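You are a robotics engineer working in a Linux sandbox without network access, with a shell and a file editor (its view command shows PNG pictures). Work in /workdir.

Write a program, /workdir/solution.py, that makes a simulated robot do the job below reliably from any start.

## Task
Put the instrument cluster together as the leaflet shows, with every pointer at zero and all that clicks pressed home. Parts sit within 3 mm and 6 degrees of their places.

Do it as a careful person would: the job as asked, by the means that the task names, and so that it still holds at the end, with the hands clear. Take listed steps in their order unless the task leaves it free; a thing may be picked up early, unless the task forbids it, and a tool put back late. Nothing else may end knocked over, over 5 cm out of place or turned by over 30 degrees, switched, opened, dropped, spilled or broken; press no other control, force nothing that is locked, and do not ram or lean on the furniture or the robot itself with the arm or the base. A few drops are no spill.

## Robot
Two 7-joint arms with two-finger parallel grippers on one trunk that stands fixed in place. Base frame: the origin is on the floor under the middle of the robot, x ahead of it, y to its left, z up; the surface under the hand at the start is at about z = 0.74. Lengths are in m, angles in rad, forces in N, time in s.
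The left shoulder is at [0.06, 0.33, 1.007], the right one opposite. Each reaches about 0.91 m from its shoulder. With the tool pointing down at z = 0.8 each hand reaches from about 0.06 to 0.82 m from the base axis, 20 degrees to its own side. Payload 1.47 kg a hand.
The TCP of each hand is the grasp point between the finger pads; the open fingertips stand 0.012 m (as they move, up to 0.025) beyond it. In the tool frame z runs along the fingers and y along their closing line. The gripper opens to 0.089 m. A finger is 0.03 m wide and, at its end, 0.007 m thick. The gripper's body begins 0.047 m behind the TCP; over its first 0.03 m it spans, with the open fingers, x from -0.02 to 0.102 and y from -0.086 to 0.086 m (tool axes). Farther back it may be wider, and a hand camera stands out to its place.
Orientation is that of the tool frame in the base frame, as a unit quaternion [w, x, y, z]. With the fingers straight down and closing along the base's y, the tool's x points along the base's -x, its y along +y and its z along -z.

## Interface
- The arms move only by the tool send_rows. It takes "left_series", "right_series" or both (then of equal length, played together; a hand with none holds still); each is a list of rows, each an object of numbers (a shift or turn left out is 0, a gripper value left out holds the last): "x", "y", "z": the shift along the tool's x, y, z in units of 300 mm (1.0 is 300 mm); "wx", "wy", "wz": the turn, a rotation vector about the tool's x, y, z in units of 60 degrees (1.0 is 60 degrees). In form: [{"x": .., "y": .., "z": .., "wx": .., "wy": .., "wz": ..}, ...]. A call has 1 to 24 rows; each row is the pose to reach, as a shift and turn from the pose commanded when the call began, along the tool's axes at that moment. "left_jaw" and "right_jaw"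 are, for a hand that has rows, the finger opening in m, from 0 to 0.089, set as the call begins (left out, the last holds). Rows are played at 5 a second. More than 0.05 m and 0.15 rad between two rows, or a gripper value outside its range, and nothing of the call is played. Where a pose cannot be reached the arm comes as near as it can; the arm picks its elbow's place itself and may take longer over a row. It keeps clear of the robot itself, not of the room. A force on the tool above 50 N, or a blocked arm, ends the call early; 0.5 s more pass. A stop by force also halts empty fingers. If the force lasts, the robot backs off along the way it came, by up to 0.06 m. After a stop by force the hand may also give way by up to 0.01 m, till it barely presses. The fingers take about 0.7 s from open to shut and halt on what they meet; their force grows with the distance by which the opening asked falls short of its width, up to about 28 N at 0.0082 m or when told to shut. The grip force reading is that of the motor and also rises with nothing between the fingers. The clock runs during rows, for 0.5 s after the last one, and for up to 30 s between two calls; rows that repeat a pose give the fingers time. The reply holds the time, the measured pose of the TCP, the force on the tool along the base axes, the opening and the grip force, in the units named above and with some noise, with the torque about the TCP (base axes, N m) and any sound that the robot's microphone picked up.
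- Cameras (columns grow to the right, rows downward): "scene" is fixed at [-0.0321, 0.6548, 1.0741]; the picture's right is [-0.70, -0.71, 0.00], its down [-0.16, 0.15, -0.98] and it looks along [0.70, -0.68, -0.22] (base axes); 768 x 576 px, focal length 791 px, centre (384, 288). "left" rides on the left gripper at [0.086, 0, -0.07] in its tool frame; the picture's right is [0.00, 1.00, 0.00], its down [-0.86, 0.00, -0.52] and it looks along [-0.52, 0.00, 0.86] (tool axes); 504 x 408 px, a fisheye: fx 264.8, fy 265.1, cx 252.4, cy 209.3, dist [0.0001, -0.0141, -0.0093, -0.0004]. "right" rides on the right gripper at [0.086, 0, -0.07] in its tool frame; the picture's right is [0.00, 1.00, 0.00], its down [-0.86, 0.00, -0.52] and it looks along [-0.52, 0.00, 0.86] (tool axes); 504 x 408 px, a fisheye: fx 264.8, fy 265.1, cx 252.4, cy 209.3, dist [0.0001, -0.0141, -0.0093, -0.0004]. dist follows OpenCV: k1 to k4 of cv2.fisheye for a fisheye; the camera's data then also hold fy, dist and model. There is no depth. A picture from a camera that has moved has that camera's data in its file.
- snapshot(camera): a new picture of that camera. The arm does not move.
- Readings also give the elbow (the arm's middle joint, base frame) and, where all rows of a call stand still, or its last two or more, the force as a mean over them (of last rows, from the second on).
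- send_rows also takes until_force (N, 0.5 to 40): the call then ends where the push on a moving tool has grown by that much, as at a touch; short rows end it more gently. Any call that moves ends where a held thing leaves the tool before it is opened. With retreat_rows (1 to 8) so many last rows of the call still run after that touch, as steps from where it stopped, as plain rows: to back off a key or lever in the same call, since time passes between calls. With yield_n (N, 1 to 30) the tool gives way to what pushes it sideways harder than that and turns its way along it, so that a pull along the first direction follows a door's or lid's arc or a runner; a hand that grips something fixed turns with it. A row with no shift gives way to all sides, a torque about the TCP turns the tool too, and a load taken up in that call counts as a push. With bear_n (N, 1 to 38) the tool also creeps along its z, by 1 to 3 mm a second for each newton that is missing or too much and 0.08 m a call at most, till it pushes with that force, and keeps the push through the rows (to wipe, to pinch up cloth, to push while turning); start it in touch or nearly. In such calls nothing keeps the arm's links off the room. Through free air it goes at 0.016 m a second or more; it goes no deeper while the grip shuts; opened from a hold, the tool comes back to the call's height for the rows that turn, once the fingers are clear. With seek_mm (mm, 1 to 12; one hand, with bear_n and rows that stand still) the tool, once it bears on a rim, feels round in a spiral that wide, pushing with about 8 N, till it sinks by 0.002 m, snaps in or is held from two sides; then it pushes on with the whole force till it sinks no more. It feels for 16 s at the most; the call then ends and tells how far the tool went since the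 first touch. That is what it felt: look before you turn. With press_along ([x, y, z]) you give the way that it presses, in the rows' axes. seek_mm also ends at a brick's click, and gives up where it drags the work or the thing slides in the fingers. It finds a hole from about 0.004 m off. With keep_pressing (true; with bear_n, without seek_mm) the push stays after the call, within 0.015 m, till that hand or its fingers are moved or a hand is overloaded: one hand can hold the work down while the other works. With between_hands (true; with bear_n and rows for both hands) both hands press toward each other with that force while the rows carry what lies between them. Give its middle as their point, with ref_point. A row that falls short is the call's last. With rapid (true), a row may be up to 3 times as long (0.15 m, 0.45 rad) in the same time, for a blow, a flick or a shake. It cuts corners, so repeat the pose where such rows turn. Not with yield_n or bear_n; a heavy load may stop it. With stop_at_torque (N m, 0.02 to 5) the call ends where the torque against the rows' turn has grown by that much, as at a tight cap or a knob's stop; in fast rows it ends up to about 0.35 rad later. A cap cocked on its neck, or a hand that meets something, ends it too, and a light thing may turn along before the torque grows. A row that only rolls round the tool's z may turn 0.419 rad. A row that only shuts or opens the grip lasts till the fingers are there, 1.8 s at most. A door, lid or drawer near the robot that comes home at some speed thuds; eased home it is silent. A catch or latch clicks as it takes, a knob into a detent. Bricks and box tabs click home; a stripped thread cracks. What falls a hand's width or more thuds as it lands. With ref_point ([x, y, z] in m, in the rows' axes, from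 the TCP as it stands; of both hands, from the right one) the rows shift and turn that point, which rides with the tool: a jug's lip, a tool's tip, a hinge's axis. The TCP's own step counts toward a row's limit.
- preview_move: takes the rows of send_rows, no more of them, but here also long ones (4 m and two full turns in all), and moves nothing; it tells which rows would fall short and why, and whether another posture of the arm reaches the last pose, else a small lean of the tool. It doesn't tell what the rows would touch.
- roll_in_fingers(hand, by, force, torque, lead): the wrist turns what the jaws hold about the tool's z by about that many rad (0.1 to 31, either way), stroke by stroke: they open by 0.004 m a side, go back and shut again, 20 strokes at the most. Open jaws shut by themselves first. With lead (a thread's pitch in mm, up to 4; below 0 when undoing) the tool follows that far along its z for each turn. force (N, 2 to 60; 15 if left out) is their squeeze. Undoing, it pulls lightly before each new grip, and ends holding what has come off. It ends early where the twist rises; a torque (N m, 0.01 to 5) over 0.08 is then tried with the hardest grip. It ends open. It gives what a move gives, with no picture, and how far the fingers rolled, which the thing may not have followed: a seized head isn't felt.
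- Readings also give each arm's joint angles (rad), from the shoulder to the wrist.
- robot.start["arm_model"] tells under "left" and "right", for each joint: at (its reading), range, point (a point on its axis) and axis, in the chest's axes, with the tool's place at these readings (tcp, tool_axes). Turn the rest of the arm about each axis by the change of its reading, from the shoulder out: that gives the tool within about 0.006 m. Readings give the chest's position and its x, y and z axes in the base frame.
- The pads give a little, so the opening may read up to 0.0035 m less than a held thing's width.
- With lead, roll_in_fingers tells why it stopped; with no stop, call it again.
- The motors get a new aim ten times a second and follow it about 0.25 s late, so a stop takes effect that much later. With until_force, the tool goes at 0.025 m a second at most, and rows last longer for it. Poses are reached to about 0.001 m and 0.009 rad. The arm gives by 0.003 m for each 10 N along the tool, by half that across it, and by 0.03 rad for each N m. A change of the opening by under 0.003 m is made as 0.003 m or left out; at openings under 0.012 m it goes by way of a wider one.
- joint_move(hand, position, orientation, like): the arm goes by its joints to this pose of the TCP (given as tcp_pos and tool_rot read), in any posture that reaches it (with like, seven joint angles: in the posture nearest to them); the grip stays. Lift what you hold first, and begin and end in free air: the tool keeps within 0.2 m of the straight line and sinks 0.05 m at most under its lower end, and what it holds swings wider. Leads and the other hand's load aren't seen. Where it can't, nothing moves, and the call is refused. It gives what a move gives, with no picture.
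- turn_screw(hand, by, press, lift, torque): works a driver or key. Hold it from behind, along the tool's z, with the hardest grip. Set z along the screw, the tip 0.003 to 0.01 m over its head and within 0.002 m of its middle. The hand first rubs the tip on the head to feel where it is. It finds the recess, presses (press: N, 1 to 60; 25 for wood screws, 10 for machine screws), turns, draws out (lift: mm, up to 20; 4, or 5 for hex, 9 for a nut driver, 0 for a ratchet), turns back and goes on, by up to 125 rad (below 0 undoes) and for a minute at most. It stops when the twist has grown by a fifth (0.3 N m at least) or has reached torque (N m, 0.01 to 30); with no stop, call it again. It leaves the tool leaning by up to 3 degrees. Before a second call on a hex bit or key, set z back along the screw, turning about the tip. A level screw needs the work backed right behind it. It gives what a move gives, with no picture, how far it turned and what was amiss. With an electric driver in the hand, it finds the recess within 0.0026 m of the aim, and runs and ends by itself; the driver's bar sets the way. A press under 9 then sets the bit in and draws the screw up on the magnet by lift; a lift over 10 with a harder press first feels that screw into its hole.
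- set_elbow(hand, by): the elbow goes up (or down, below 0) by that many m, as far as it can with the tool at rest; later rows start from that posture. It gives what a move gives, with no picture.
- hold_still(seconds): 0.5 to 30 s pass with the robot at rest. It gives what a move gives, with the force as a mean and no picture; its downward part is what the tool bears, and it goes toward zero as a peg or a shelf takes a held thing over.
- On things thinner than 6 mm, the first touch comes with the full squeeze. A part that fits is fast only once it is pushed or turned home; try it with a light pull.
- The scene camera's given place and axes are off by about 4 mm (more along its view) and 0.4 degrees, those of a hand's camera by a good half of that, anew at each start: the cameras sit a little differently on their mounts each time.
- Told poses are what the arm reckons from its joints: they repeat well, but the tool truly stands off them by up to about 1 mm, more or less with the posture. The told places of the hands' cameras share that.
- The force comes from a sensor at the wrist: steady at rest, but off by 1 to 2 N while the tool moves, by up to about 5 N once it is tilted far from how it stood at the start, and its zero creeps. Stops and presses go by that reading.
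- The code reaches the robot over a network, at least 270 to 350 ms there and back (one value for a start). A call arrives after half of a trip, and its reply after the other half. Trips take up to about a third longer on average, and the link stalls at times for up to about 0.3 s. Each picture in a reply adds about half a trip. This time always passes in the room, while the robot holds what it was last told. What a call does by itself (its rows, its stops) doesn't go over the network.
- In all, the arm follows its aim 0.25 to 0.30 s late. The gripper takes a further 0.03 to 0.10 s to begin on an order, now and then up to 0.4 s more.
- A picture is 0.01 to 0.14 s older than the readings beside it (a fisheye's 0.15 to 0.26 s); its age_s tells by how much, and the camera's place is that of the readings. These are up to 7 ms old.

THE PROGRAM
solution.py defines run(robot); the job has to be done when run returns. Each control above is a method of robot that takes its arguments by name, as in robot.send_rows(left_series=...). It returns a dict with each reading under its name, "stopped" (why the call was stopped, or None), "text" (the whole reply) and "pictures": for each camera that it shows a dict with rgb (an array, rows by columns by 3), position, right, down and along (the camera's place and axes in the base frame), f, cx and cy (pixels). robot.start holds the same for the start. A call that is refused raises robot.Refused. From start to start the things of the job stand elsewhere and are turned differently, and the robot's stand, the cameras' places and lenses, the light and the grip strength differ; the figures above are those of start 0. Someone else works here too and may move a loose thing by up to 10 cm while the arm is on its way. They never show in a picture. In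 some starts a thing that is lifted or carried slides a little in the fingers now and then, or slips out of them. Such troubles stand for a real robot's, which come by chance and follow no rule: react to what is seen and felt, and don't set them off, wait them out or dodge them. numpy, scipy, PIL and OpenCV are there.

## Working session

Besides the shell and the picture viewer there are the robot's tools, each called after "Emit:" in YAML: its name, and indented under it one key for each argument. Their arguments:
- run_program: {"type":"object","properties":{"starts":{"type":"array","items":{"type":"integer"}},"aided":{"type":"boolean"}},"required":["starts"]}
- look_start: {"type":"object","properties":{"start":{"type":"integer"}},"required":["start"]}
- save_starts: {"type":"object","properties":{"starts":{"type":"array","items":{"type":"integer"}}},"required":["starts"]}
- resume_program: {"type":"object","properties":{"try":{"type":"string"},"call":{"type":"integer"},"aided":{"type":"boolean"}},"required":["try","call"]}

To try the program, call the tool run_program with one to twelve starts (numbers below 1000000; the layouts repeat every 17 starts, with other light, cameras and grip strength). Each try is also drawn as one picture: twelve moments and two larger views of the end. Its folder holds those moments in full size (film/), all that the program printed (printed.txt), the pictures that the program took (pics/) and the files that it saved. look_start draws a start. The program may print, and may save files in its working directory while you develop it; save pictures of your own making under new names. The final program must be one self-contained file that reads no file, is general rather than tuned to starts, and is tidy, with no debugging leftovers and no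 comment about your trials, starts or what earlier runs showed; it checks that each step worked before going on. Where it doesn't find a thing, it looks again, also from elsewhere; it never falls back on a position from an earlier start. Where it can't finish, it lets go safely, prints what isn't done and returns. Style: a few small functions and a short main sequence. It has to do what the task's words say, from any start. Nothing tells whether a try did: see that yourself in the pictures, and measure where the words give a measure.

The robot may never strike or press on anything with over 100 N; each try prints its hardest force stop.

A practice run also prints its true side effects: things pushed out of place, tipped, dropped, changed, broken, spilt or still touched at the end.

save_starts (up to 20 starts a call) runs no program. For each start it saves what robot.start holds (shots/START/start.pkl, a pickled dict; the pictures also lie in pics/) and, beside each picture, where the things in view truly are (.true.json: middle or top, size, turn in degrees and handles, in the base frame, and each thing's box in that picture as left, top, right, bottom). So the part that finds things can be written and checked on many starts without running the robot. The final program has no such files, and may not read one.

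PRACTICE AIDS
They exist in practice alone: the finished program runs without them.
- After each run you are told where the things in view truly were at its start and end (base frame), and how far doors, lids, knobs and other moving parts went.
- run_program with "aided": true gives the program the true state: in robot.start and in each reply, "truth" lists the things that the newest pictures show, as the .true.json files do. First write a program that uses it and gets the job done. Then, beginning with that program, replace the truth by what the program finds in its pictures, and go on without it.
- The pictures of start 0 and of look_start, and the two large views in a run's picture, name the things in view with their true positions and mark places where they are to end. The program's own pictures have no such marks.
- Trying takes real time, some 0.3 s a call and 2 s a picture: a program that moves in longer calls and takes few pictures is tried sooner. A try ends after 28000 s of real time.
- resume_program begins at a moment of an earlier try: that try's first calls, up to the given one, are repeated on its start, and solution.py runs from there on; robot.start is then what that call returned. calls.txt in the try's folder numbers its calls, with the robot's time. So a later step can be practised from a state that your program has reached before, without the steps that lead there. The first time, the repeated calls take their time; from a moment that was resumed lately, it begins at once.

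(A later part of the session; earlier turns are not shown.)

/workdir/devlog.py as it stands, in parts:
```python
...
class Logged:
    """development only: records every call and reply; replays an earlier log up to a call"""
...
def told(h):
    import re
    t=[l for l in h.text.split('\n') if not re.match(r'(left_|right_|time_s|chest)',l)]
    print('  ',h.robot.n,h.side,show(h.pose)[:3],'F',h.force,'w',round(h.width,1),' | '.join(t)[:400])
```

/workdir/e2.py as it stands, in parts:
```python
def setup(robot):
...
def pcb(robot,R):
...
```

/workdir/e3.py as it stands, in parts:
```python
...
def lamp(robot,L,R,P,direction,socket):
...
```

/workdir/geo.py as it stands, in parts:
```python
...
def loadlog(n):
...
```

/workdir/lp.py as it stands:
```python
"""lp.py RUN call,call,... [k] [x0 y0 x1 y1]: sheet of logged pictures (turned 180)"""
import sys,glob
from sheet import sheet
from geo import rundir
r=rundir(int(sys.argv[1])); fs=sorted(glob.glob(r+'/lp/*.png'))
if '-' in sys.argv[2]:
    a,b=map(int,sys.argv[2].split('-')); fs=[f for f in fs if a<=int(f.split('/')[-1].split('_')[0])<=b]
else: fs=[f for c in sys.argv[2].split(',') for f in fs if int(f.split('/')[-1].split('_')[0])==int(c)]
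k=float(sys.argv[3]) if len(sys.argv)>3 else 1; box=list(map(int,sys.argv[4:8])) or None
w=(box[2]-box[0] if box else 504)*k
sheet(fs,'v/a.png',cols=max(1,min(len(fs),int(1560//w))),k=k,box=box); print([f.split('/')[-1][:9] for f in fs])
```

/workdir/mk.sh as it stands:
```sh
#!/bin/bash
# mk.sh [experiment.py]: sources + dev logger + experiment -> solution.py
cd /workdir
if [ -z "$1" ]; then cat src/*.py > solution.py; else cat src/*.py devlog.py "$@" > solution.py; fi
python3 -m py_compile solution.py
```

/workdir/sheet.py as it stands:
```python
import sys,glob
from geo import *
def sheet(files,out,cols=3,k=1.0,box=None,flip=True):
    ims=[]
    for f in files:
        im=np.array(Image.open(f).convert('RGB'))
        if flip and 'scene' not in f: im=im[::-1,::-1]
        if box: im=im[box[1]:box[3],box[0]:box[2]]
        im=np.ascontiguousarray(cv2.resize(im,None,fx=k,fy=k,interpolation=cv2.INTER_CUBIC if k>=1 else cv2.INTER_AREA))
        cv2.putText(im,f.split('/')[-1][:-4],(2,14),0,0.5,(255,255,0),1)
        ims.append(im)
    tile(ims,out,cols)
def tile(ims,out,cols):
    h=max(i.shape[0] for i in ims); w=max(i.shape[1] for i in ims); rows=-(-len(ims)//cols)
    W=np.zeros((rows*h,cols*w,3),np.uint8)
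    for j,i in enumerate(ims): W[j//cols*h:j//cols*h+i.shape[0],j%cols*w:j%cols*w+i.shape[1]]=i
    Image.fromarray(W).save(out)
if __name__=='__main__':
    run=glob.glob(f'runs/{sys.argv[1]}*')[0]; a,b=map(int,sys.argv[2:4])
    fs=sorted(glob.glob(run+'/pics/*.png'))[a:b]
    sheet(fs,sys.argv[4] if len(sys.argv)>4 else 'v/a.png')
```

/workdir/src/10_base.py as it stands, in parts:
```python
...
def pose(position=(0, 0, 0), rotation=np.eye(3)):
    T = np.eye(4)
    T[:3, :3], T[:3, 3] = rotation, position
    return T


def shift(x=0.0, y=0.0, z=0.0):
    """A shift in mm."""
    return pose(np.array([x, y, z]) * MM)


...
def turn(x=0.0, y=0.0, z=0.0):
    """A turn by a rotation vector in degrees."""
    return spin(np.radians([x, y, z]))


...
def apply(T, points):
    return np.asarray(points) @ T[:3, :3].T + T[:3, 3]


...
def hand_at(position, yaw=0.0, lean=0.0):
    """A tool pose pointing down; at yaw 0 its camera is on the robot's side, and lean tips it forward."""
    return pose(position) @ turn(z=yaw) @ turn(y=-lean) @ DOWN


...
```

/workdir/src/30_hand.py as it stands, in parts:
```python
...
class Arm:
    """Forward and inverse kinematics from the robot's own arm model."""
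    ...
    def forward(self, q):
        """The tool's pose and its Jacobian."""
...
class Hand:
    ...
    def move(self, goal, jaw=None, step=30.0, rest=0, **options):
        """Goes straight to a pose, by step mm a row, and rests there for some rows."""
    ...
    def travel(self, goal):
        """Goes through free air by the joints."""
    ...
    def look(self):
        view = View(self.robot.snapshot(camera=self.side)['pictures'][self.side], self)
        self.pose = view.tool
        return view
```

Emit:
resume_program:
  try: "007_start0"
  call: 36
  aided: true

```text
start 0: the program ran to its end; ended at 154 s after 43 calls; force stops 0; side effects: none; picture: runs/008_start0/film.png
truly, at the start (base frame, m): cluster circuit board middle [0.653, -0.08, 0.786], turned -90.0 degrees; dial plate middle [0.653, 0.205, 0.763], turned -90.0 degrees; blue dial lamp middle [0.532, 0.091, 0.754], turned -98.0 degrees; blue dial lamp middle [0.734, 0.271, 0.746], turned -10.0 degrees; mileage display middle [0.534, 0.339, 0.756], turned 18.0 degrees; long orange pointer middle [0.494, 0.129, 0.759], turned -90.0 degrees; long orange pointer middle [0.494, 0.237, 0.759], turned -90.0 degrees; short orange pointer middle [0.5, 0.177, 0.759], turned -90.0 degrees; short orange pointer middle [0.5, 0.285, 0.759], turned -90.0 degrees; black cluster hood middle [0.487, -0.408, 0.759], turned -96.0 degrees; clear cluster lens middle [0.634, -0.424, 0.763], turned -96.0 degrees; red trip button middle [0.42, -0.009, 0.754], turned -32.0 degrees; cluster housing middle [0.503, -0.08, 0.763], turned -90.0 degrees; wide blue kit board middle [0.565, 0.058, 0.75], turned -90.0 degrees; small blue kit board middle [0.554, -0.415, 0.753], turned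 -96.0 degrees
truly, at the end (base frame, m): cluster circuit board middle [0.504, -0.079, 0.782], turned -90.0 degrees; dial plate middle [0.653, 0.205, 0.763], turned -90.0 degrees; blue dial lamp middle [0.531, -0.057, 0.764], turned -153.0 degrees; mileage display middle [0.534, 0.339, 0.756], turned 18.0 degrees; long orange pointer middle [0.494, 0.129, 0.759], turned -90.0 degrees; long orange pointer middle [0.494, 0.237, 0.759], turned -90.0 degrees; short orange pointer middle [0.5, 0.177, 0.759], turned -90.0 degrees; short orange pointer middle [0.5, 0.285, 0.759], turned -90.0 degrees; black cluster hood middle [0.487, -0.408, 0.759], turned -96.0 degrees; clear cluster lens middle [0.634, -0.424, 0.763], turned -96.0 degrees; red trip button middle [0.42, -0.009, 0.754], turned -32.0 degrees; cluster housing middle [0.504, -0.079, 0.763], turned -90.0 degrees; wide blue kit board middle [0.565, 0.058, 0.75], turned -90.0 degrees; cluster leaflet middle [0.883, -0.162, 0.873], turned -77.0 degrees; small blue kit board middle [0.554, -0.415, 0.753], turned -96.0 degrees
  -1.67  0.23 -0.37  0.  ] 0.76
   51 right [450.   30.1 955.1] F [ 0.2 -0.1  0.5] w 22.1 right joints allow a turn about the tool's z of: [0.698, -5.411]
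   54 right [450.   30.2 955.5] F [-0.1  0.4  0.6] w 11.7 right joints allow a turn about the tool's z of: [0.698, -5.411]
   54 left [450.73  47.96 911.13] F [ 0.5 -1.1  0. ] w 6.8 
   55 left [450.7  48.  911.7] F [ 0.8 -0.9 -1.2] w 16.1 left joints allow a turn about the tool's z of: [0.175, -5.76]
in right [ 0.11 -0.26 -0.28 -0.18 -0.45  0.  ] 0.6041666666666666
pcb [ 0.13 -0.53  0.14 -0.    0.   -0.03] 0.9180327868852459
above [ 0.11  0.66  7.24  0.18 -0.    0.02]
   65 right [530.6 -57.9 787.2] F [0.  0.6 0.4] w 11.7 right joints allow a turn about the tool's z of: [3.84, -3.491] | stopped in row 5 (right hand): the force on the tool changed by as much as was asked; the commanded pose now lies on the row's line, as far along as the tool got
touch [ 0.07  0.57  2.42  0.17 -0.02  0.03]
   67 right [530.6 -57.9 787.2] F [0.3 0.4 0.6] w 11.7 right joints allow a turn about the tool's z of: [3.84, -3.491] | stopped in row 4 (right hand): the force on the tool changed by as much as was asked; the commanded pose now lies on the row's line, as far along as the tool got
push 4 [ 0.07  0.58  2.43  0.17 -0.01  0.03]
   69 right [530.6 -57.9 787.2] F [0.  0.3 0.6] w 11.7 right joints allow a turn about the tool's z of: [3.84, -3.491] | stopped in row 6 (right hand): the force on the tool changed by as much as was asked; the commanded pose now lies on the row's line, as far along as the tool got
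push 8 [ 0.07  0.58  2.43  0.17 -0.01  0.03]
   71 right [530.6 -57.9 787.2] F [-0.4  0.1  0.7] w 11.7 right joints allow a turn about the tool's z of: [3.84, -3.491] | stopped in row 7 (right hand): the force on the tool changed by as much as was asked; the commanded pose now lies on the row's line, as far along as the tool got
push 12 [ 0.07  0.6   2.45  0.18 -0.01  0.03]
   73 right [530.6 -57.9 787.2] F [-0.6  0.1  1.1] w 11.7 right joints allow a turn about the tool's z of: [3.84, -3.491] | stopped in row 8 (right hand): the force on the tool changed by as much as was asked; the commanded pose now lies on the row's line, as far along as the tool got
push 16 [ 0.08  0.62  2.47  0.2  -0.02  0.03]
   75 right [530.7 -57.8 787.1] F [-7.6 -3.9 15.9] w 11.7 right joints allow a turn about the tool's z of: [3.84, -3.491]
push 22 [0.08 0.41 2.3  0.16 0.   0.01]
lamp [-0.16 -0.1   0.92 -1.92 -1.03 -0.  ] 0.6621621621621622
```

```bash
cd /workdir && sed -n '20,40p' runs/008*/printed.txt | cut -c1-200; python3 lp.py 8 37-90 1.5 122 40 382 260
```

```text
pcb at [ -1.04   1.64 -20.62   0.36   0.14   0.11]
seated [ -0.73   0.73 -20.52   0.13   0.07   0.05] 0.9401709401709402
[(array([536.37,  90.23, 754.01, -97.36,  90.  ]), np.float64(0.5443037974683544)), (array([527.28,  91.  , 753.99,  84.17,  90.  ]), np.float64(0.6625))]
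   41 left [552.2  88.4 774.7] F [ 0.  -0.1  0.1] w 15.6 left joints allow a turn about the tool's z of: [0.873, -6.283]
   43 left [552.2  88.4 774.9] F [-0.1 -0.2  0.3] w 6.8 left joints allow a turn about the tool's z of: [0.873, -6.283]
   45 left [552.5  88.3 914.4] F [ 0.1 -0.3  0. ] w 6.8 left joints allow a turn about the tool's z of: [0.349, -6.283]
in left [-0.19  0.33 -0.71  6.44  0.86 -0.  ] 0.609375
[[-0.01 -1.   -0.    0.45]
 [ 0.11  0.   -0.99  0.05]
 [ 0.99 -0.02  0.11  0.91]
 [ 0.    0.    0.    1.  ]]
seen by right [-0.26  0.5  -1.67  0.23 -0.37  0.  ] 0.76
   51 right [450.   30.1 955.1] F [ 0.2 -0.1  0.5] w 22.1 right joints allow a turn about the tool's z of: [0.698, -5.411]
   54 right [450.   30.2 955.5] F [-0.1  0.4  0.6] w 11.7 right joints allow a turn about the tool's z of: [0.698, -5.411]
   54 left [450.73  47.96 911.13] F [ 0.5 -1.1  0. ] w 6.8 
   55 left [450.7  48.  911.7] F [ 0.8 -0.9 -1.2] w 16.1 left joints allow a turn about the tool's z of: [0.175, -5.76]
in right [ 0.11 -0.26 -0.28 -0.18 -0.45  0.  ] 0.6041666666666666
pcb [ 0.13 -0.53  0.14 -0.    0.   -0.03] 0.9180327868852459
above [ 0.11  0.66  7.24  0.18 -0.    0.02]
   65 right [530.6 -57.9 787.2] F [0.  0.6 0.4] w 11.7 right joints allow a turn about the tool's z of: [3.84, -3.491] | stopped in row 5 (right hand): the force on the tool changed by as much as was 
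touch [ 0.07  0.57  2.42  0.17 -0.02  0.03]
['040_left_', '042_left_', '044_left_', '046_left_', '050_right', '052_right', '053_left_', '058_right', '062_right', '064_right', '066_right', '068_right', '070_right', '072_right', '074_right', '076_right', '079_right']
```

View /workdir/v/a.png

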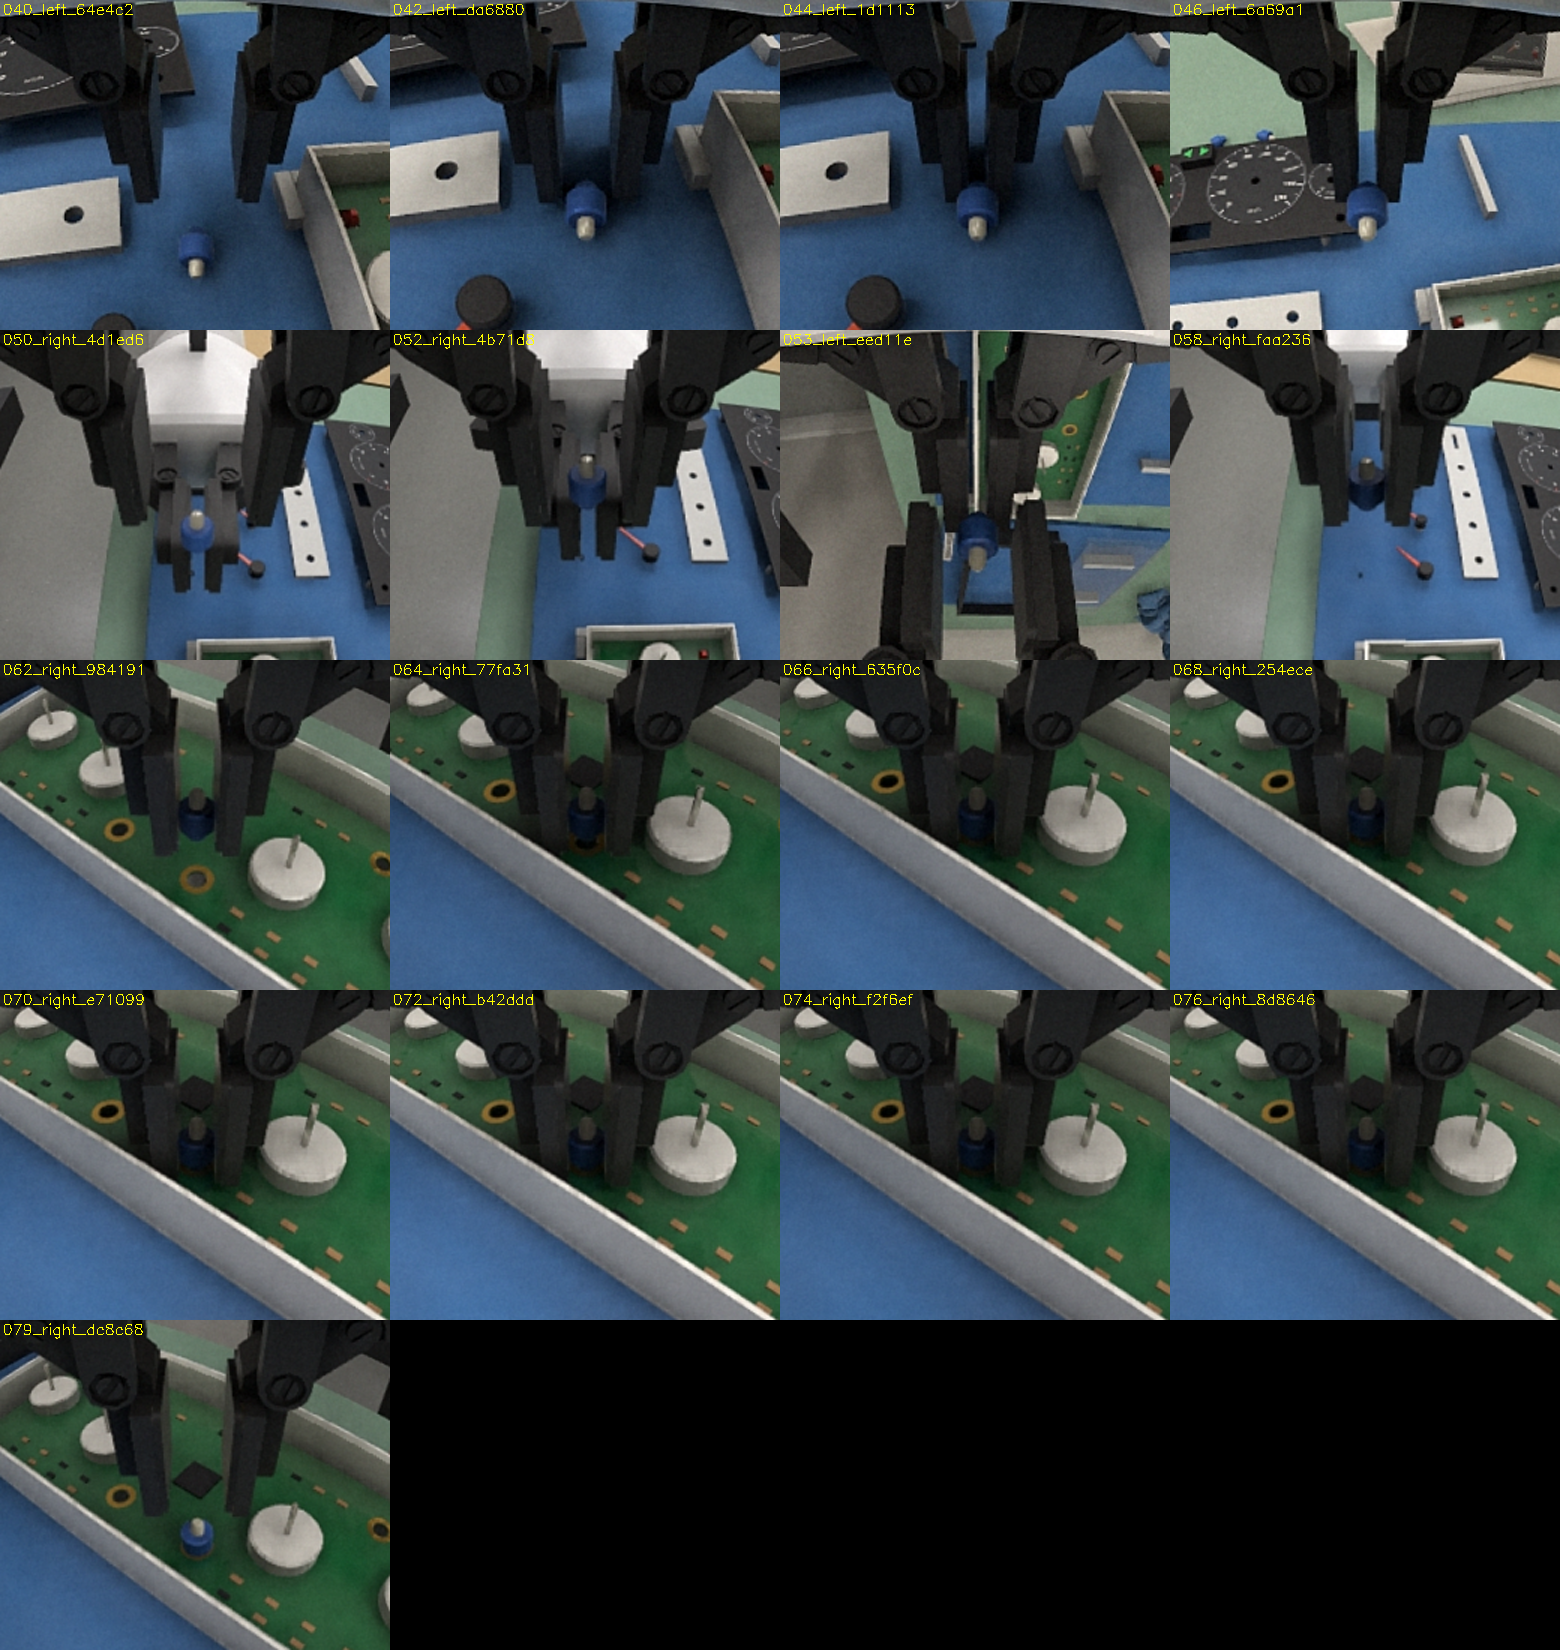

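```bash
cd /workdir && python3 - <<'E'
from geo import *
L=loadlog(8)
for n,name,kw,d in L:
    if n in (65,75): print(n,name,{k:v for k,v in kw.items() if 'series' not in k},[k for k in d if not k.startswith(('left','right'))]); print(d['text'])
print([t for t in L[-1][3]['truth'] if 'lamp' in t['name'] or 'circ' in t['name']])
E
ls runs/008*/film
```

```text
65 send_rows {'until_force': 2} ['stopped', 'text', 'time_s', 'chest position', 'chest axes', 'stopped in row 5 (right hand)', 'truth', 'pictures']
time_s: 134.9
left_tcp_pos: [0.4499, 0.3501, 0.98]
left_tool_rot: [-0.001, 0.001, 1.0, 0.001]
left_ft_force: [0.1, -0.1, 0.1]
left_ft_torque: [0.02, 0.02, 0.0]
left_grip_width: 0.0161
left_finger_force: 0.1
left_joint angles: [-0.977, -0.415, 0.82, 2.272, 0.323, 1.18, 2.812]
left_elbow: [0.0441, 0.2382, 1.2901]
right_tcp_pos: [0.5306, -0.0579, 0.7872]
right_tool_rot: [0.003, 0.945, 0.326, 0.001]
right_ft_force: [0.0, 0.6, 0.4]
right_ft_torque: [-0.08, 0.0, -0.01]
right_grip_width: 0.0117
right_finger_force: 27.8
right_joint angles: [0.524, 0.489, 0.003, 1.937, -0.014, 0.716, -0.126]
right_elbow: [0.2192, -0.2381, 1.241]
right joints allow a turn about the tool's z of: [3.84, -3.491]
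chest position: [0.0001, 0.0002, 1.007]
chest axes: [[1.0, 0.0, 0.0], [0.0, 1.0, 0.0], [0.0, 0.0, 1.0]]
stopped in row 5 (right hand): the force on the tool changed by as much as was asked; the commanded pose now lies on the row's line, as far along as the tool got
75 send_rows {'until_force': np.float64(20.9)} ['stopped', 'text', 'time_s', 'chest position', 'chest axes', 'truth', 'pictures']
time_s: 149.0
left_tcp_pos: [0.4495, 0.3501, 0.9803]
left_tool_rot: [0.0, 0.001, 1.0, 0.001]
left_ft_force: [-0.1, -0.2, 0.0]
left_ft_torque: [0.02, 0.0, 0.0]
left_grip_width: 0.0161
left_finger_force: 0.1
left_joint angles: [-0.977, -0.415, 0.82, 2.272, 0.323, 1.18, 2.812]
left_elbow: [0.0441, 0.2382, 1.2901]
right_tcp_pos: [0.5307, -0.0578, 0.7871]
right_tool_rot: [0.004, 0.945, 0.326, 0.001]
right_ft_force: [-7.6, -3.9, 15.9]
right_ft_torque: [-0.15, 0.12, -0.01]
right_grip_width: 0.0117
right_finger_force: 28.1
right_joint angles: [0.52, 0.49, 0.007, 1.936, -0.017, 0.716, -0.124]
right_elbow: [0.22, -0.2381, 1.2412]
right joints allow a turn about the tool's z of: [3.84, -3.491]
chest position: [-0.0003, 0.0001, 1.007]
chest axes: [[1.0, 0.0, 0.0004], [0.0, 1.0, 0.0001], [-0.0004, -0.0001, 1.0]]
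[{'name': 'cluster circuit board', 'centre': [0.504, -0.079, 0.782], 'size': [0.248, 0.096, 0.052], 'yaw': -90.0, 'tilt': 0, 'foot_top_z': [0.756, 0.808]}, {'name': 'blue dial lamp', 'centre': [0.531, -0.057, 0.764], 'size': [0.012, 0.012, 0.019], 'yaw': -153.0, 'tilt': 0, 'foot_top_z': [0.754, 0.774]}]
00_0s.png
01_12s.png
02_25s.png
03_37s.png
04_50s.png
05_61s.png
06_82s.png
07_93s.png
08_109s.png
09_124s.png
10_140s.png
11_154s.png
```

View /workdir/runs/008_start0/film.png

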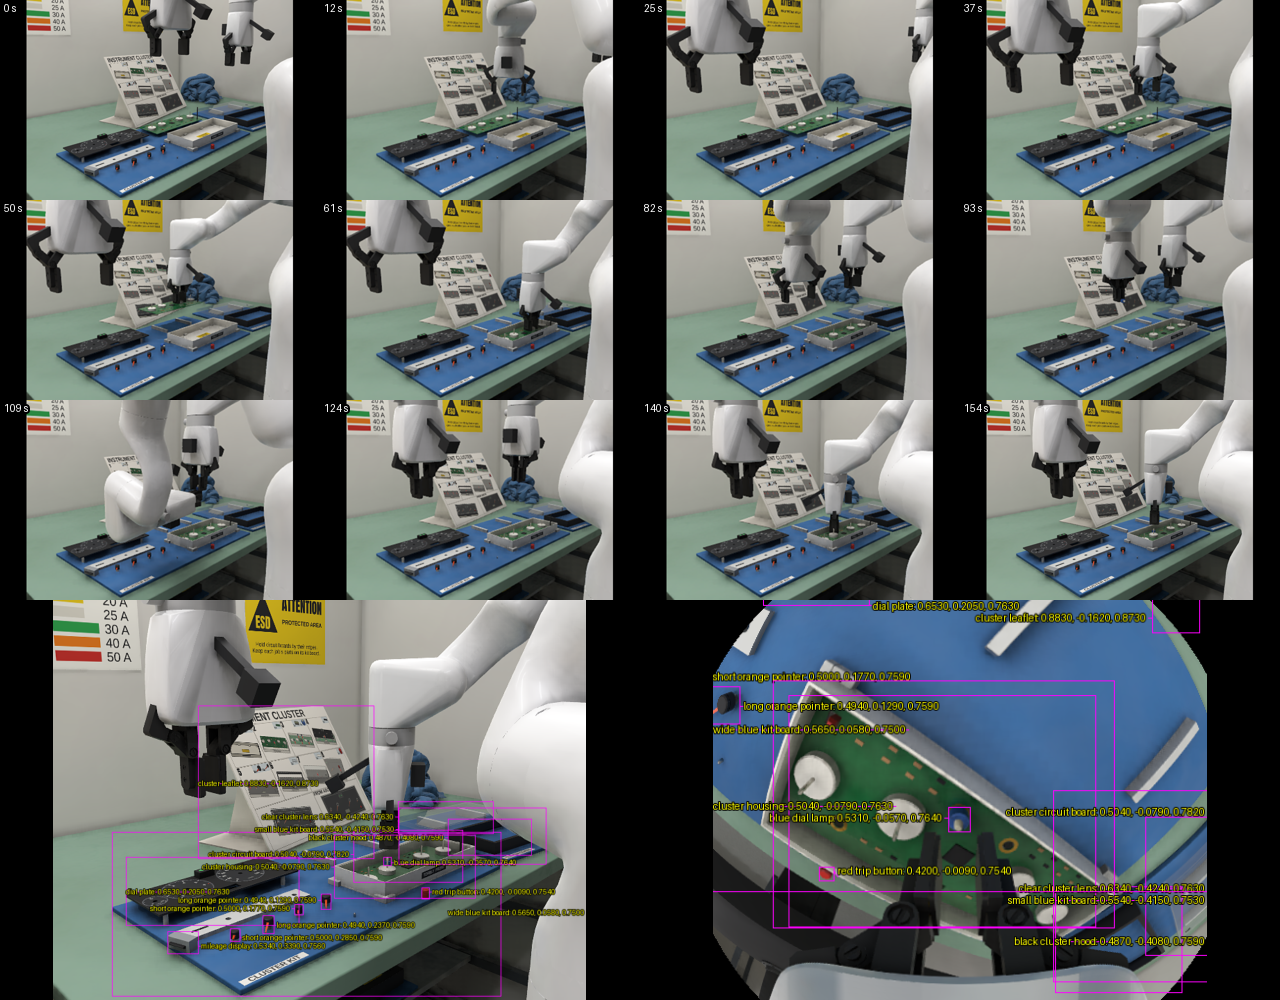

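```bash
cd /workdir && cat > e4.py <<'E'
class Cut(Exception): pass
def until(robot,n,fn):
    "runs fn on the replayed log until call n"
    old=robot._old
    def cut(name,kw):
        return old(name,kw)
    g=Logged.__getattr__
    def ga(s,name):
        if s.n>=n: raise Cut()
        return g(s,name)
    Logged.__getattr__=ga
    try: fn()
    except Cut: pass
    Logged.__getattr__=g
def run(robot):
    robot=Logged(robot,(8,76))
    L,R=setup(robot)
    R.housing,R.circuit=pcb(robot,R); R.move(shift(z=100)@R.aim)
    until(robot,76,lambda:lamp(robot,L,R,(.532,.091,.754),172,(-21,27,90+38+90)))
    print('-----')
    R.move(R.aim@shift(z=4),step=1,rest=3); told(R)
    R.move(R.aim@shift(z=4),step=1,rest=3); told(R); R.look()
    R.move(R.aim@shift(z=-16),step=2,rest=3); told(R)
    R.move(R.aim@shift(z=-3),step=1,rest=3); told(R); R.look()
    R.move(R.aim@shift(z=-3),step=1,rest=3); told(R); R.look()
    R.move(R.aim@shift(z=-150),rest=3); told(R); R.look()
    P=apply(R.aim,(0,0,.025))
    R.travel(hand_at((.45,0.0,1.0),90)); P=apply(R.aim,(0,0,.025))
    for x,z in ((80,-45),(85,-30),(60,-60)):
        L.travel(pose(P)@shift(0,-z+20,-x)@hand_at((0,0,0),-90,90)@turn(z=180)); robot.hold_still(seconds=.5); L.look()
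E
./mk.sh e2.py e3.py e4.py; tail -3 runs/008*/calls.txt
```

```text
77 151.8 s send_rows
78 153.5 s send_rows
79 153.8 s snapshot
```

Emit:
resume_program:
  try: "008_start0"
  call: 76
  aided: true

```text
start 0: the program ran to its end; ended at 188 s after 20 calls; force stops 0; side effects: ic lamp1 is still touched; picture: runs/009_start0/film.png
truly, at the start (base frame, m): cluster circuit board middle [0.653, -0.08, 0.786], turned -90.0 degrees; dial plate middle [0.653, 0.205, 0.763], turned -90.0 degrees; blue dial lamp middle [0.532, 0.091, 0.754], turned -98.0 degrees; blue dial lamp middle [0.734, 0.271, 0.746], turned -10.0 degrees; mileage display middle [0.534, 0.339, 0.756], turned 18.0 degrees; long orange pointer middle [0.494, 0.129, 0.759], turned -90.0 degrees; long orange pointer middle [0.494, 0.237, 0.759], turned -90.0 degrees; short orange pointer middle [0.5, 0.177, 0.759], turned -90.0 degrees; short orange pointer middle [0.5, 0.285, 0.759], turned -90.0 degrees; black cluster hood middle [0.487, -0.408, 0.759], turned -96.0 degrees; clear cluster lens middle [0.634, -0.424, 0.763], turned -96.0 degrees; red trip button middle [0.42, -0.009, 0.754], turned -32.0 degrees; cluster housing middle [0.503, -0.08, 0.763], turned -90.0 degrees; wide blue kit board middle [0.565, 0.058, 0.75], turned -90.0 degrees; small blue kit board middle [0.554, -0.415, 0.753], turned -96.0 degrees
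truly, at the end (base frame, m): cluster circuit board middle [0.446, 0.02, 0.754], turned 141.0 degrees; dial plate middle [0.653, 0.205, 0.763], turned -90.0 degrees; blue dial lamp middle [0.45, 0.0, 0.979], turned 78.0 degrees; blue dial lamp middle [0.728, 0.155, 0.746], turned -29.0 degrees; blue dial lamp middle [0.73, 0.202, 0.746], turned -60.0 degrees; blue dial lamp middle [0.734, 0.271, 0.746], turned -10.0 degrees; mileage display middle [0.534, 0.339, 0.756], turned 18.0 degrees; long orange pointer middle [0.495, 0.129, 0.759], turned -90.0 degrees; long orange pointer middle [0.494, 0.237, 0.759], turned -90.0 degrees; short orange pointer middle [0.5, 0.177, 0.759], turned -90.0 degrees; short orange pointer middle [0.5, 0.285, 0.759], turned -90.0 degrees; black cluster hood middle [0.487, -0.408, 0.759], turned -96.0 degrees; clear cluster lens middle [0.634, -0.424, 0.763], turned -96.0 degrees; wide blue kit board middle [0.565, 0.058, 0.75], turned -90.0 degrees; cluster housing middle [0.504, -0.08, 0.763], turned -90.0 degrees
oints allow a turn about the tool's z of: [3.84, -3.491] | stopped in row 5 (right hand): the force on the tool changed by as much as was asked; the commanded pose now lies on the row's line, as far along as the tool got
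touch [ 0.07  0.57  2.42  0.17 -0.02  0.03]
   67 right [530.6 -57.9 787.2] F [0.3 0.4 0.6] w 11.7 right joints allow a turn about the tool's z of: [3.84, -3.491] | stopped in row 4 (right hand): the force on the tool changed by as much as was asked; the commanded pose now lies on the row's line, as far along as the tool got
push 4 [ 0.07  0.58  2.43  0.17 -0.01  0.03]
   69 right [530.6 -57.9 787.2] F [0.  0.3 0.6] w 11.7 right joints allow a turn about the tool's z of: [3.84, -3.491] | stopped in row 6 (right hand): the force on the tool changed by as much as was asked; the commanded pose now lies on the row's line, as far along as the tool got
push 8 [ 0.07  0.58  2.43  0.17 -0.01  0.03]
   71 right [530.6 -57.9 787.2] F [-0.4  0.1  0.7] w 11.7 right joints allow a turn about the tool's z of: [3.84, -3.491] | stopped in row 7 (right hand): the force on the tool changed by as much as was asked; the commanded pose now lies on the row's line, as far along as the tool got
push 12 [ 0.07  0.6   2.45  0.18 -0.01  0.03]
   73 right [530.6 -57.9 787.2] F [-0.6  0.1  1.1] w 11.7 right joints allow a turn about the tool's z of: [3.84, -3.491] | stopped in row 8 (right hand): the force on the tool changed by as much as was asked; the commanded pose now lies on the row's line, as far along as the tool got
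push 16 [ 0.08  0.62  2.47  0.2  -0.02  0.03]
   75 right [530.7 -57.8 787.1] F [-7.6 -3.9 15.9] w 11.7 right joints allow a turn about the tool's z of: [3.84, -3.491]
push 22 [0.08 0.41 2.3  0.16 0.   0.01]
-----
   77 right [530.7 -57.6 783.8] F [-7.2 -4.5 17.3] w 11.7 right joints allow a turn about the tool's z of: [3.84, -3.491] | heard: snap
   78 right [530.9 -57.4 783.6] F [-9.7 -5.7 24.7] w 11.7 right joints allow a turn about the tool's z of: [3.84, -3.491]
   80 right [529.4 -57.9 786. ] F [-0.2  0.3 -0.6] w 11.7 right joints allow a turn about the tool's z of: [3.84, -3.491]
   81 right [529.5 -57.9 788.9] F [ 0.1  0.3 -1. ] w 11.7 right joints allow a turn about the tool's z of: [3.84, -3.491]
   83 right [529.5 -57.8 792.3] F [ 0.   0.1 -0.8] w 11.7 right joints allow a turn about the tool's z of: [3.84, -3.491]
   85 right [529.3 -57.1 942.9] F [-0.1  0.3 -0.9] w 11.7 right joints allow a turn about the tool's z of: [3.316, -2.967]
```

```bash
cd /workdir && python3 - <<'E'
from geo import *
L=loadlog(9)
for n,name,kw,d in L:
    if n>=74 and d['pictures']: print(n,d.get('right_tcp_pos'),[(t['name'][:8],t['centre'],t['foot_top_z'],t['tilt']) for t in d['truth'] if ('lamp' in t['name'] and t['tilt']<40) or 'circ' in t['name']])
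print([k for k in L[77][3] if not k.startswith(('left','right'))],L[77][3].get('heard'))
E
python3 lp.py 9 76-99 2 152 60 352 260
```

```text
74 None [('cluster ', [0.504, -0.079, 0.782], [0.756, 0.808], 0), ('blue dia', [0.531, -0.058, 0.766], [0.755, 0.776], 7)]
76 None [('cluster ', [0.504, -0.079, 0.782], [0.756, 0.808], 0), ('blue dia', [0.531, -0.058, 0.766], [0.755, 0.776], 7)]
79 None [('cluster ', [0.505, -0.078, 0.782], [0.756, 0.808], 0), ('blue dia', [0.532, -0.057, 0.763], [0.753, 0.773], 0)]
82 None [('cluster ', [0.503, -0.079, 0.787], [0.761, 0.814], 0), ('blue dia', [0.53, -0.058, 0.768], [0.759, 0.778], 0)]
84 None [('cluster ', [0.503, -0.079, 0.791], [0.764, 0.817], 0), ('blue dia', [0.53, -0.058, 0.772], [0.762, 0.781], 0)]
86 None [('cluster ', [0.503, -0.078, 0.941], [0.914, 0.967], 0), ('blue dia', [0.53, -0.057, 0.922], [0.912, 0.932], 0)]
90 None [('cluster ', [0.446, 0.02, 0.754], [0.71, 0.799], 171), ('blue dia', [0.45, 0.0, 0.979], [0.969, 0.989], 2)]
93 None [('cluster ', [0.446, 0.02, 0.754], [0.71, 0.799], 171), ('blue dia', [0.45, 0.0, 0.979], [0.969, 0.989], 2)]
96 None [('cluster ', [0.446, 0.02, 0.754], [0.71, 0.799], 171), ('blue dia', [0.45, 0.0, 0.979], [0.969, 0.989], 2)]
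['stopped', 'text', 'time_s', 'chest position', 'chest axes', 'heard', 'truth', 'pictures'] snap
['079_right', '082_right', '084_right', '086_right', '090_left_', '093_left_', '096_left_']
```

View /workdir/v/a.png

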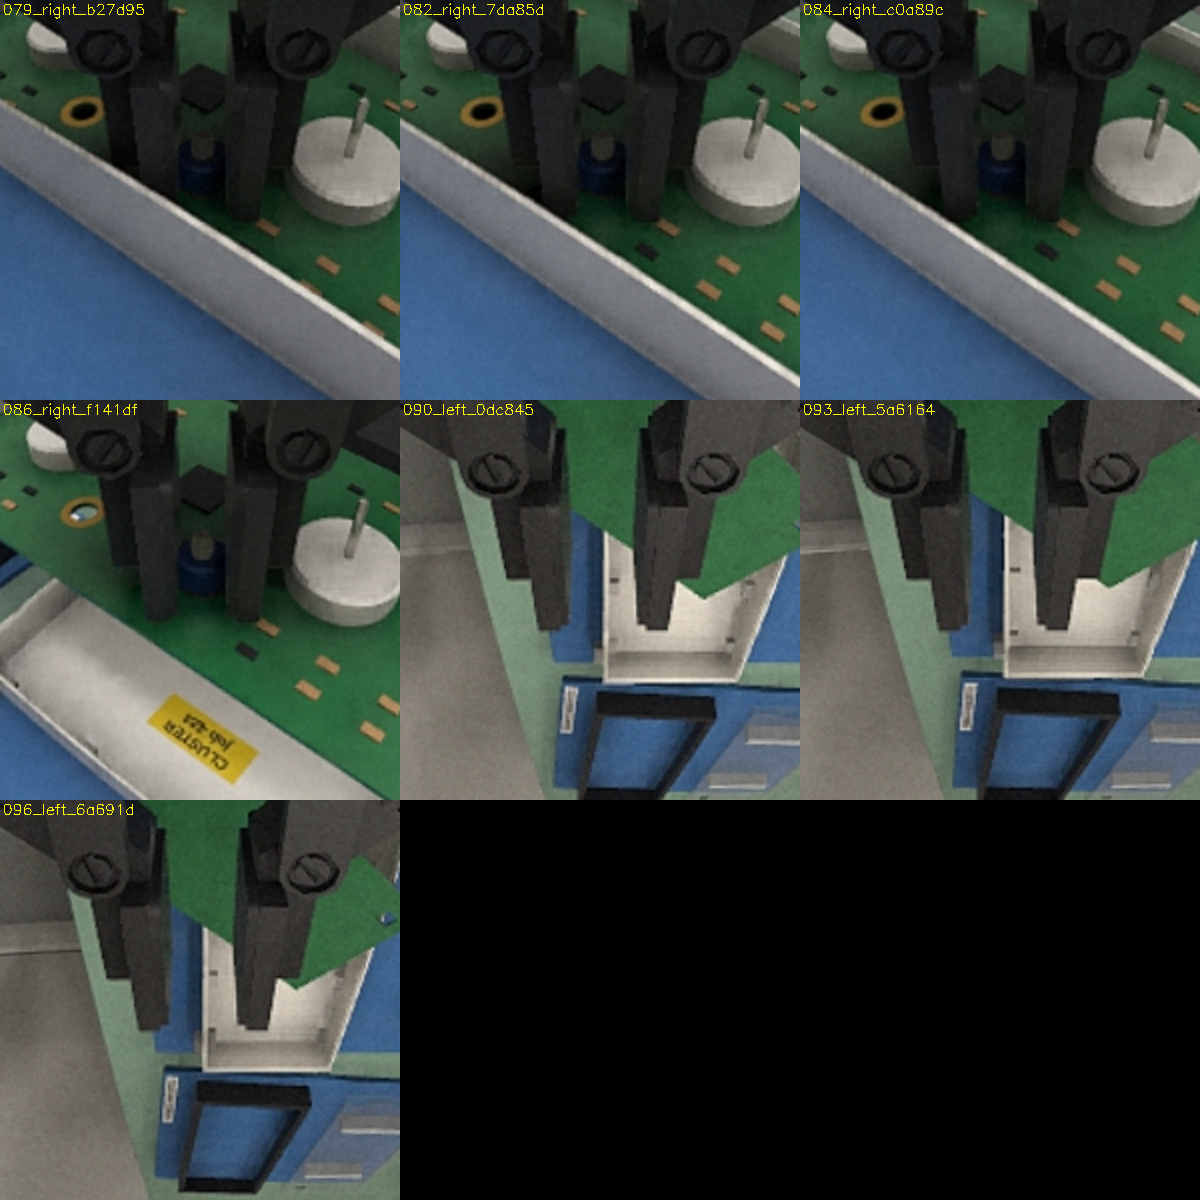

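```bash
cd /workdir
cat > t4.py <<'E'
from dev import *
L=loadlog(9); A=Arm(L[0][3],'right')
for n,d_cmd in ((75,8),):
    d=L[n][3]; q=np.array(d['right_joint angles']); T,J=A.forward(q); W=np.r_[d['right_ft_force'],d['right_ft_torque']]
    print('tau',J.T@W)
    for k in ([1500,1500,1000,1000,1000,800,800],[1]*7,[50,50,32,32,32,20,20],[1,1,1,1,.3,.3,.3],[1,1,1,1,.1,.1,.1]):
        k=np.array(k,float); k=k/k[1]*1000; C=J/k@J.T
        print(k,(C@W)*1e3,'for 10N down',C[:3,2]*1e4,'x',C[0,0]*1e4,'rot',np.diag(C)[3:])
E
python3 t4.py
```

```text
tau [ 0.223 -6.578  0.221 -1.655  0.007  1.077  0.009]
[1000.    1000.     666.667  666.667  666.667  533.333  533.333] [ 1.651  1.302  4.313  3.622 -6.04   0.467] for 10N down [3.457 2.009 4.996] x 5.58681528483145 rot [0.002 0.004 0.005]
[1000. 1000. 1000. 1000. 1000. 1000. 1000.] [ 1.557  1.178  4.088  3.643 -6.16   0.39 ] for 10N down [2.611 1.514 4.3  ] x 3.9815350074564364 rot [0.001 0.002 0.003]
[1000. 1000.  640.  640.  640.  400.  400.] [ 1.545  1.247  4.299  3.335 -5.548  0.468] for 10N down [3.646 2.12  5.113] x 6.018122243170771 rot [0.002 0.004 0.006]
[1000. 1000. 1000. 1000.  300.  300.  300.] [ 1.025  0.859  3.897  2.362 -3.998  0.337] for 10N down [2.987 1.737 4.435] x 5.092813360149976 rot [0.003 0.004 0.007]
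[1000. 1000. 1000. 1000.  100.  100.  100.] [-0.497 -0.05   3.352 -1.298  2.18   0.186] for 10N down [4.06  2.376 4.819] x 8.267894367845802 rot [0.007 0.01  0.017]
```

```bash
cd /workdir && cat > t4.py <<'E'
from dev import *
L=loadlog(9); A=Arm(L[0][3],'right')
for n,dz in ((75,8),(77,8.7),(78,12.5)):
    d=L[n][3]; q=np.array(d['right_joint angles']); T,J=A.forward(q); W=np.r_[d['right_ft_force'],d['right_ft_torque']]
    dq=np.linalg.pinv(J)@np.r_[0,0,dz*1e-3,0,0,0]
    print('tau',J.T@W,'dq',dq*1e3,'k',J.T@W/dq)
L=loadlog(7)
for n in(26,28,30,32):
    d=L[n][3]; q=np.array(d['right_joint angles']); T,J=A.forward(q); W=np.r_[d['right_ft_force'],d['right_ft_torque']]; print(q,W,J.T@W)
E
python3 t4.py
```

```text
tau [ 0.223 -6.578  0.221 -1.655  0.007  1.077  0.009] dq [ -0.131 -15.896   0.217  -2.007   0.345  17.902  -0.348] k [-1707.726   413.834  1020.118   824.719    21.194    60.175   -24.77 ]
tau [-0.168 -7.323 -0.156 -2.135 -0.012  0.987  0.008] dq [ -0.144 -17.361   0.238  -2.004   0.372  19.364  -0.375] k [1167.57   421.83  -654.792 1065.511  -31.39    50.978  -22.415]
tau [ -0.063 -10.634  -0.027  -3.421   0.019   1.182   0.008] dq [ -0.203 -25.077   0.332  -2.7     0.513  27.775  -0.508] k [ 311.162  424.056  -81.688 1267.099   36.404   42.571  -15.808]
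[ 0.405  0.358  0.019  2.155 -0.014  0.63  -2.707] [-0.2   0.2   0.8  -0.21 -0.02 -0.01] [ 0.12  -0.305  0.065 -0.155 -0.087  0.034  0.01 ]
[ 0.405  0.36   0.021  2.152 -0.014  0.632 -2.707] [-0.2   0.3   3.8  -0.28  0.01 -0.08] [ 0.095 -1.736  0.041 -1.138 -0.053 -0.146  0.08 ]
[ 0.405  0.36   0.021  2.152 -0.016  0.628 -2.705] [-1.7  -1.5   9.3   0.18  0.13  0.16] [-0.168 -4.058 -0.104 -2.09  -0.056 -0.133 -0.16 ]
[ 0.403  0.361  0.023  2.15  -0.016  0.627 -2.705] [-5.3  -2.5  18.9  -0.21  0.16  0.07] [ 0.026 -7.808  0.035 -3.425 -0.133  0.225 -0.071]
```

```bash
cd /workdir && python3 - <<'E'
import json,glob,numpy as np
for s in range(17):
    th={}
    for f in glob.glob(f'shots/{s}/pics/*.true.json'):
        for t in json.load(open(f))['things']: th[(t['name'],tuple(t['centre']))]=t
    def g(n): return [t for (a,b),t in th.items() if n in a]
    h=g('housing')[0]['centre']
    dl=lambda p:np.hypot(p[0]-.06,p[1]-.33); dr=lambda p:np.hypot(p[0]-.06,p[1]+.33)
    f=lambda t:'(%.3f %.3f %.3f y%d t%d)'%(*t['centre'],t['yaw'],t['tilt'])
    print(s,'H',h[:2],'L->far spindle %.3f'%dl((h[0],h[1]-.105)),'R->pcb %.3f'%dr((h[0]+.156,h[1]-.048)),'R->far socket %.3f'%dr((h[0]-.029,h[1]+.079)),'dial',*map(f,g('dial plate')),'hood',*map(f,g('hood')),'lens',*map(f,g('lens')),'btn',*map(f,g('button')))
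E
```

```text
0 H [0.503, -0.08] L->far spindle 0.679 R->pcb 0.632 R->far socket 0.529 dial (0.653 0.205 0.763 y-90 t0) hood (0.487 -0.408 0.759 y-96 t0) lens (0.634 -0.424 0.763 y-96 t0) btn (0.420 -0.009 0.754 y-32 t0)
1 H [0.503, 0.02] L->far spindle 0.607 R->pcb 0.671 R->far socket 0.596 dial (0.727 0.319 0.759 y1 t2) hood (0.504 -0.302 0.759 y-97 t0) lens (0.651 -0.320 0.763 y-97 t0) btn (0.404 0.079 0.746 y120 t0)
2 H [0.553, -0.03] L->far spindle 0.678 R->pcb 0.696 R->far socket 0.599 dial (0.750 0.304 0.759 y15 t2) hood (0.545 -0.377 0.759 y-80 t0) lens (0.691 -0.352 0.763 y-80 t0) btn (0.627 0.141 0.754 y156 t0)
3 H [0.453, 0.02] L->far spindle 0.572 R->pcb 0.627 R->far socket 0.563 dial (0.603 0.305 0.763 y-90 t0) hood (0.447 -0.323 0.759 y-86 t0) lens (0.594 -0.313 0.763 y-86 t0) btn (0.680 0.147 0.746 y-93 t0)
4 H [0.553, 0.02] L->far spindle 0.644 R->pcb 0.716 R->far socket 0.632 dial (0.703 0.305 0.763 y-90 t0) hood (0.543 -0.327 0.759 y-81 t0) lens (0.690 -0.305 0.763 y-81 t0) btn (0.619 0.177 0.754 y83 t0)
5 H [0.453, 0.02] L->far spindle 0.572 R->pcb 0.627 R->far socket 0.563 dial (0.603 0.305 0.763 y-90 t0) hood (0.416 -0.316 0.759 y-87 t0) lens (0.618 -0.308 0.763 y-89 t0) btn (0.385 0.286 0.754 y159 t0)
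6 H [0.403, -0.08] L->far spindle 0.619 R->pcb 0.538 R->far socket 0.455 dial (0.606 0.267 0.759 y42 t2) hood (0.334 -0.460 0.758 y87 t4) lens (0.545 -0.385 0.763 y-90 t0) btn (0.340 0.083 0.754 y104 t0)
7 H [0.453, -0.08] L->far spindle 0.648 R->pcb 0.585 R->far socket 0.491 dial (0.684 0.259 0.759 y20 t2) hood (0.424 -0.519 0.759 y88 t0) lens (0.593 -0.403 0.763 y-81 t0) btn (0.494 0.102 0.754 y171 t0)
8 H [0.453, -0.03] L->far spindle 0.609 R->pcb 0.604 R->far socket 0.525 dial (0.626 0.278 0.759 y77 t2) hood (0.385 -0.370 0.759 y85 t0) lens (0.607 -0.379 0.763 y-95 t0) btn (0.364 0.265 0.754 y-31 t0)
9 H [0.503, -0.08] L->far spindle 0.679 R->pcb 0.632 R->far socket 0.529 dial (0.653 0.205 0.763 y-90 t0) hood (0.479 -0.436 0.759 y99 t0) lens (0.655 -0.405 0.763 y-94 t0) btn (0.427 -0.004 0.754 y-1 t0)
10 H [0.553, 0.07] L->far spindle 0.613 R->pcb 0.738 R->far socket 0.667 dial (0.764 0.420 0.759 y-173 t2) hood (0.528 -0.280 0.759 y107 t0) lens (0.710 -0.246 0.763 y-86 t0) btn (0.451 0.365 0.746 y125 t0)
11 H [0.503, 0.02] L->far spindle 0.607 R->pcb 0.671 R->far socket 0.596 dial (0.657 0.387 0.759 y105 t2) hood (0.516 -0.286 0.759 y-90 t0) lens (0.664 -0.286 0.763 y-90 t0) btn (0.734 0.226 0.746 y169 t0)
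12 H [0.453, 0.02] L->far spindle 0.572 R->pcb 0.627 R->far socket 0.563 dial (0.603 0.305 0.763 y-90 t0) hood (0.403 -0.360 0.759 y-80 t0) lens (0.597 -0.296 0.763 y-92 t0) btn (0.683 0.354 0.746 y142 t0)
13 H [0.503, -0.03] L->far spindle 0.642 R->pcb 0.650 R->far socket 0.561 dial (0.720 0.317 0.759 y44 t2) hood (0.489 -0.448 0.759 y78 t0) lens (0.649 -0.358 0.763 y-93 t0) btn (0.444 0.124 0.754 y-170 t0)
14 H [0.603, -0.03] L->far spindle 0.715 R->pcb 0.743 R->far socket 0.639 dial (0.753 0.255 0.763 y-90 t0) hood (0.614 -0.398 0.759 y101 t0) lens (0.750 -0.373 0.763 y-84 t0) btn (0.555 0.329 0.754 y96 t0)
15 H [0.503, 0.07] L->far spindle 0.574 R->pcb 0.695 R->far socket 0.633 dial (0.728 0.427 0.759 y176 t2) hood (0.494 -0.295 0.759 y-93 t0) lens (0.671 -0.250 0.763 y-88 t0) btn (0.456 0.240 0.754 y8 t0)
16 H [0.453, -0.03] L->far spindle 0.609 R->pcb 0.604 R->far socket 0.525 dial (0.640 0.340 0.759 y-174 t2) hood (0.446 -0.439 0.759 y108 t0) lens (0.623 -0.366 0.763 y-90 t0) btn (0.365 0.260 0.754 y55 t0)
```

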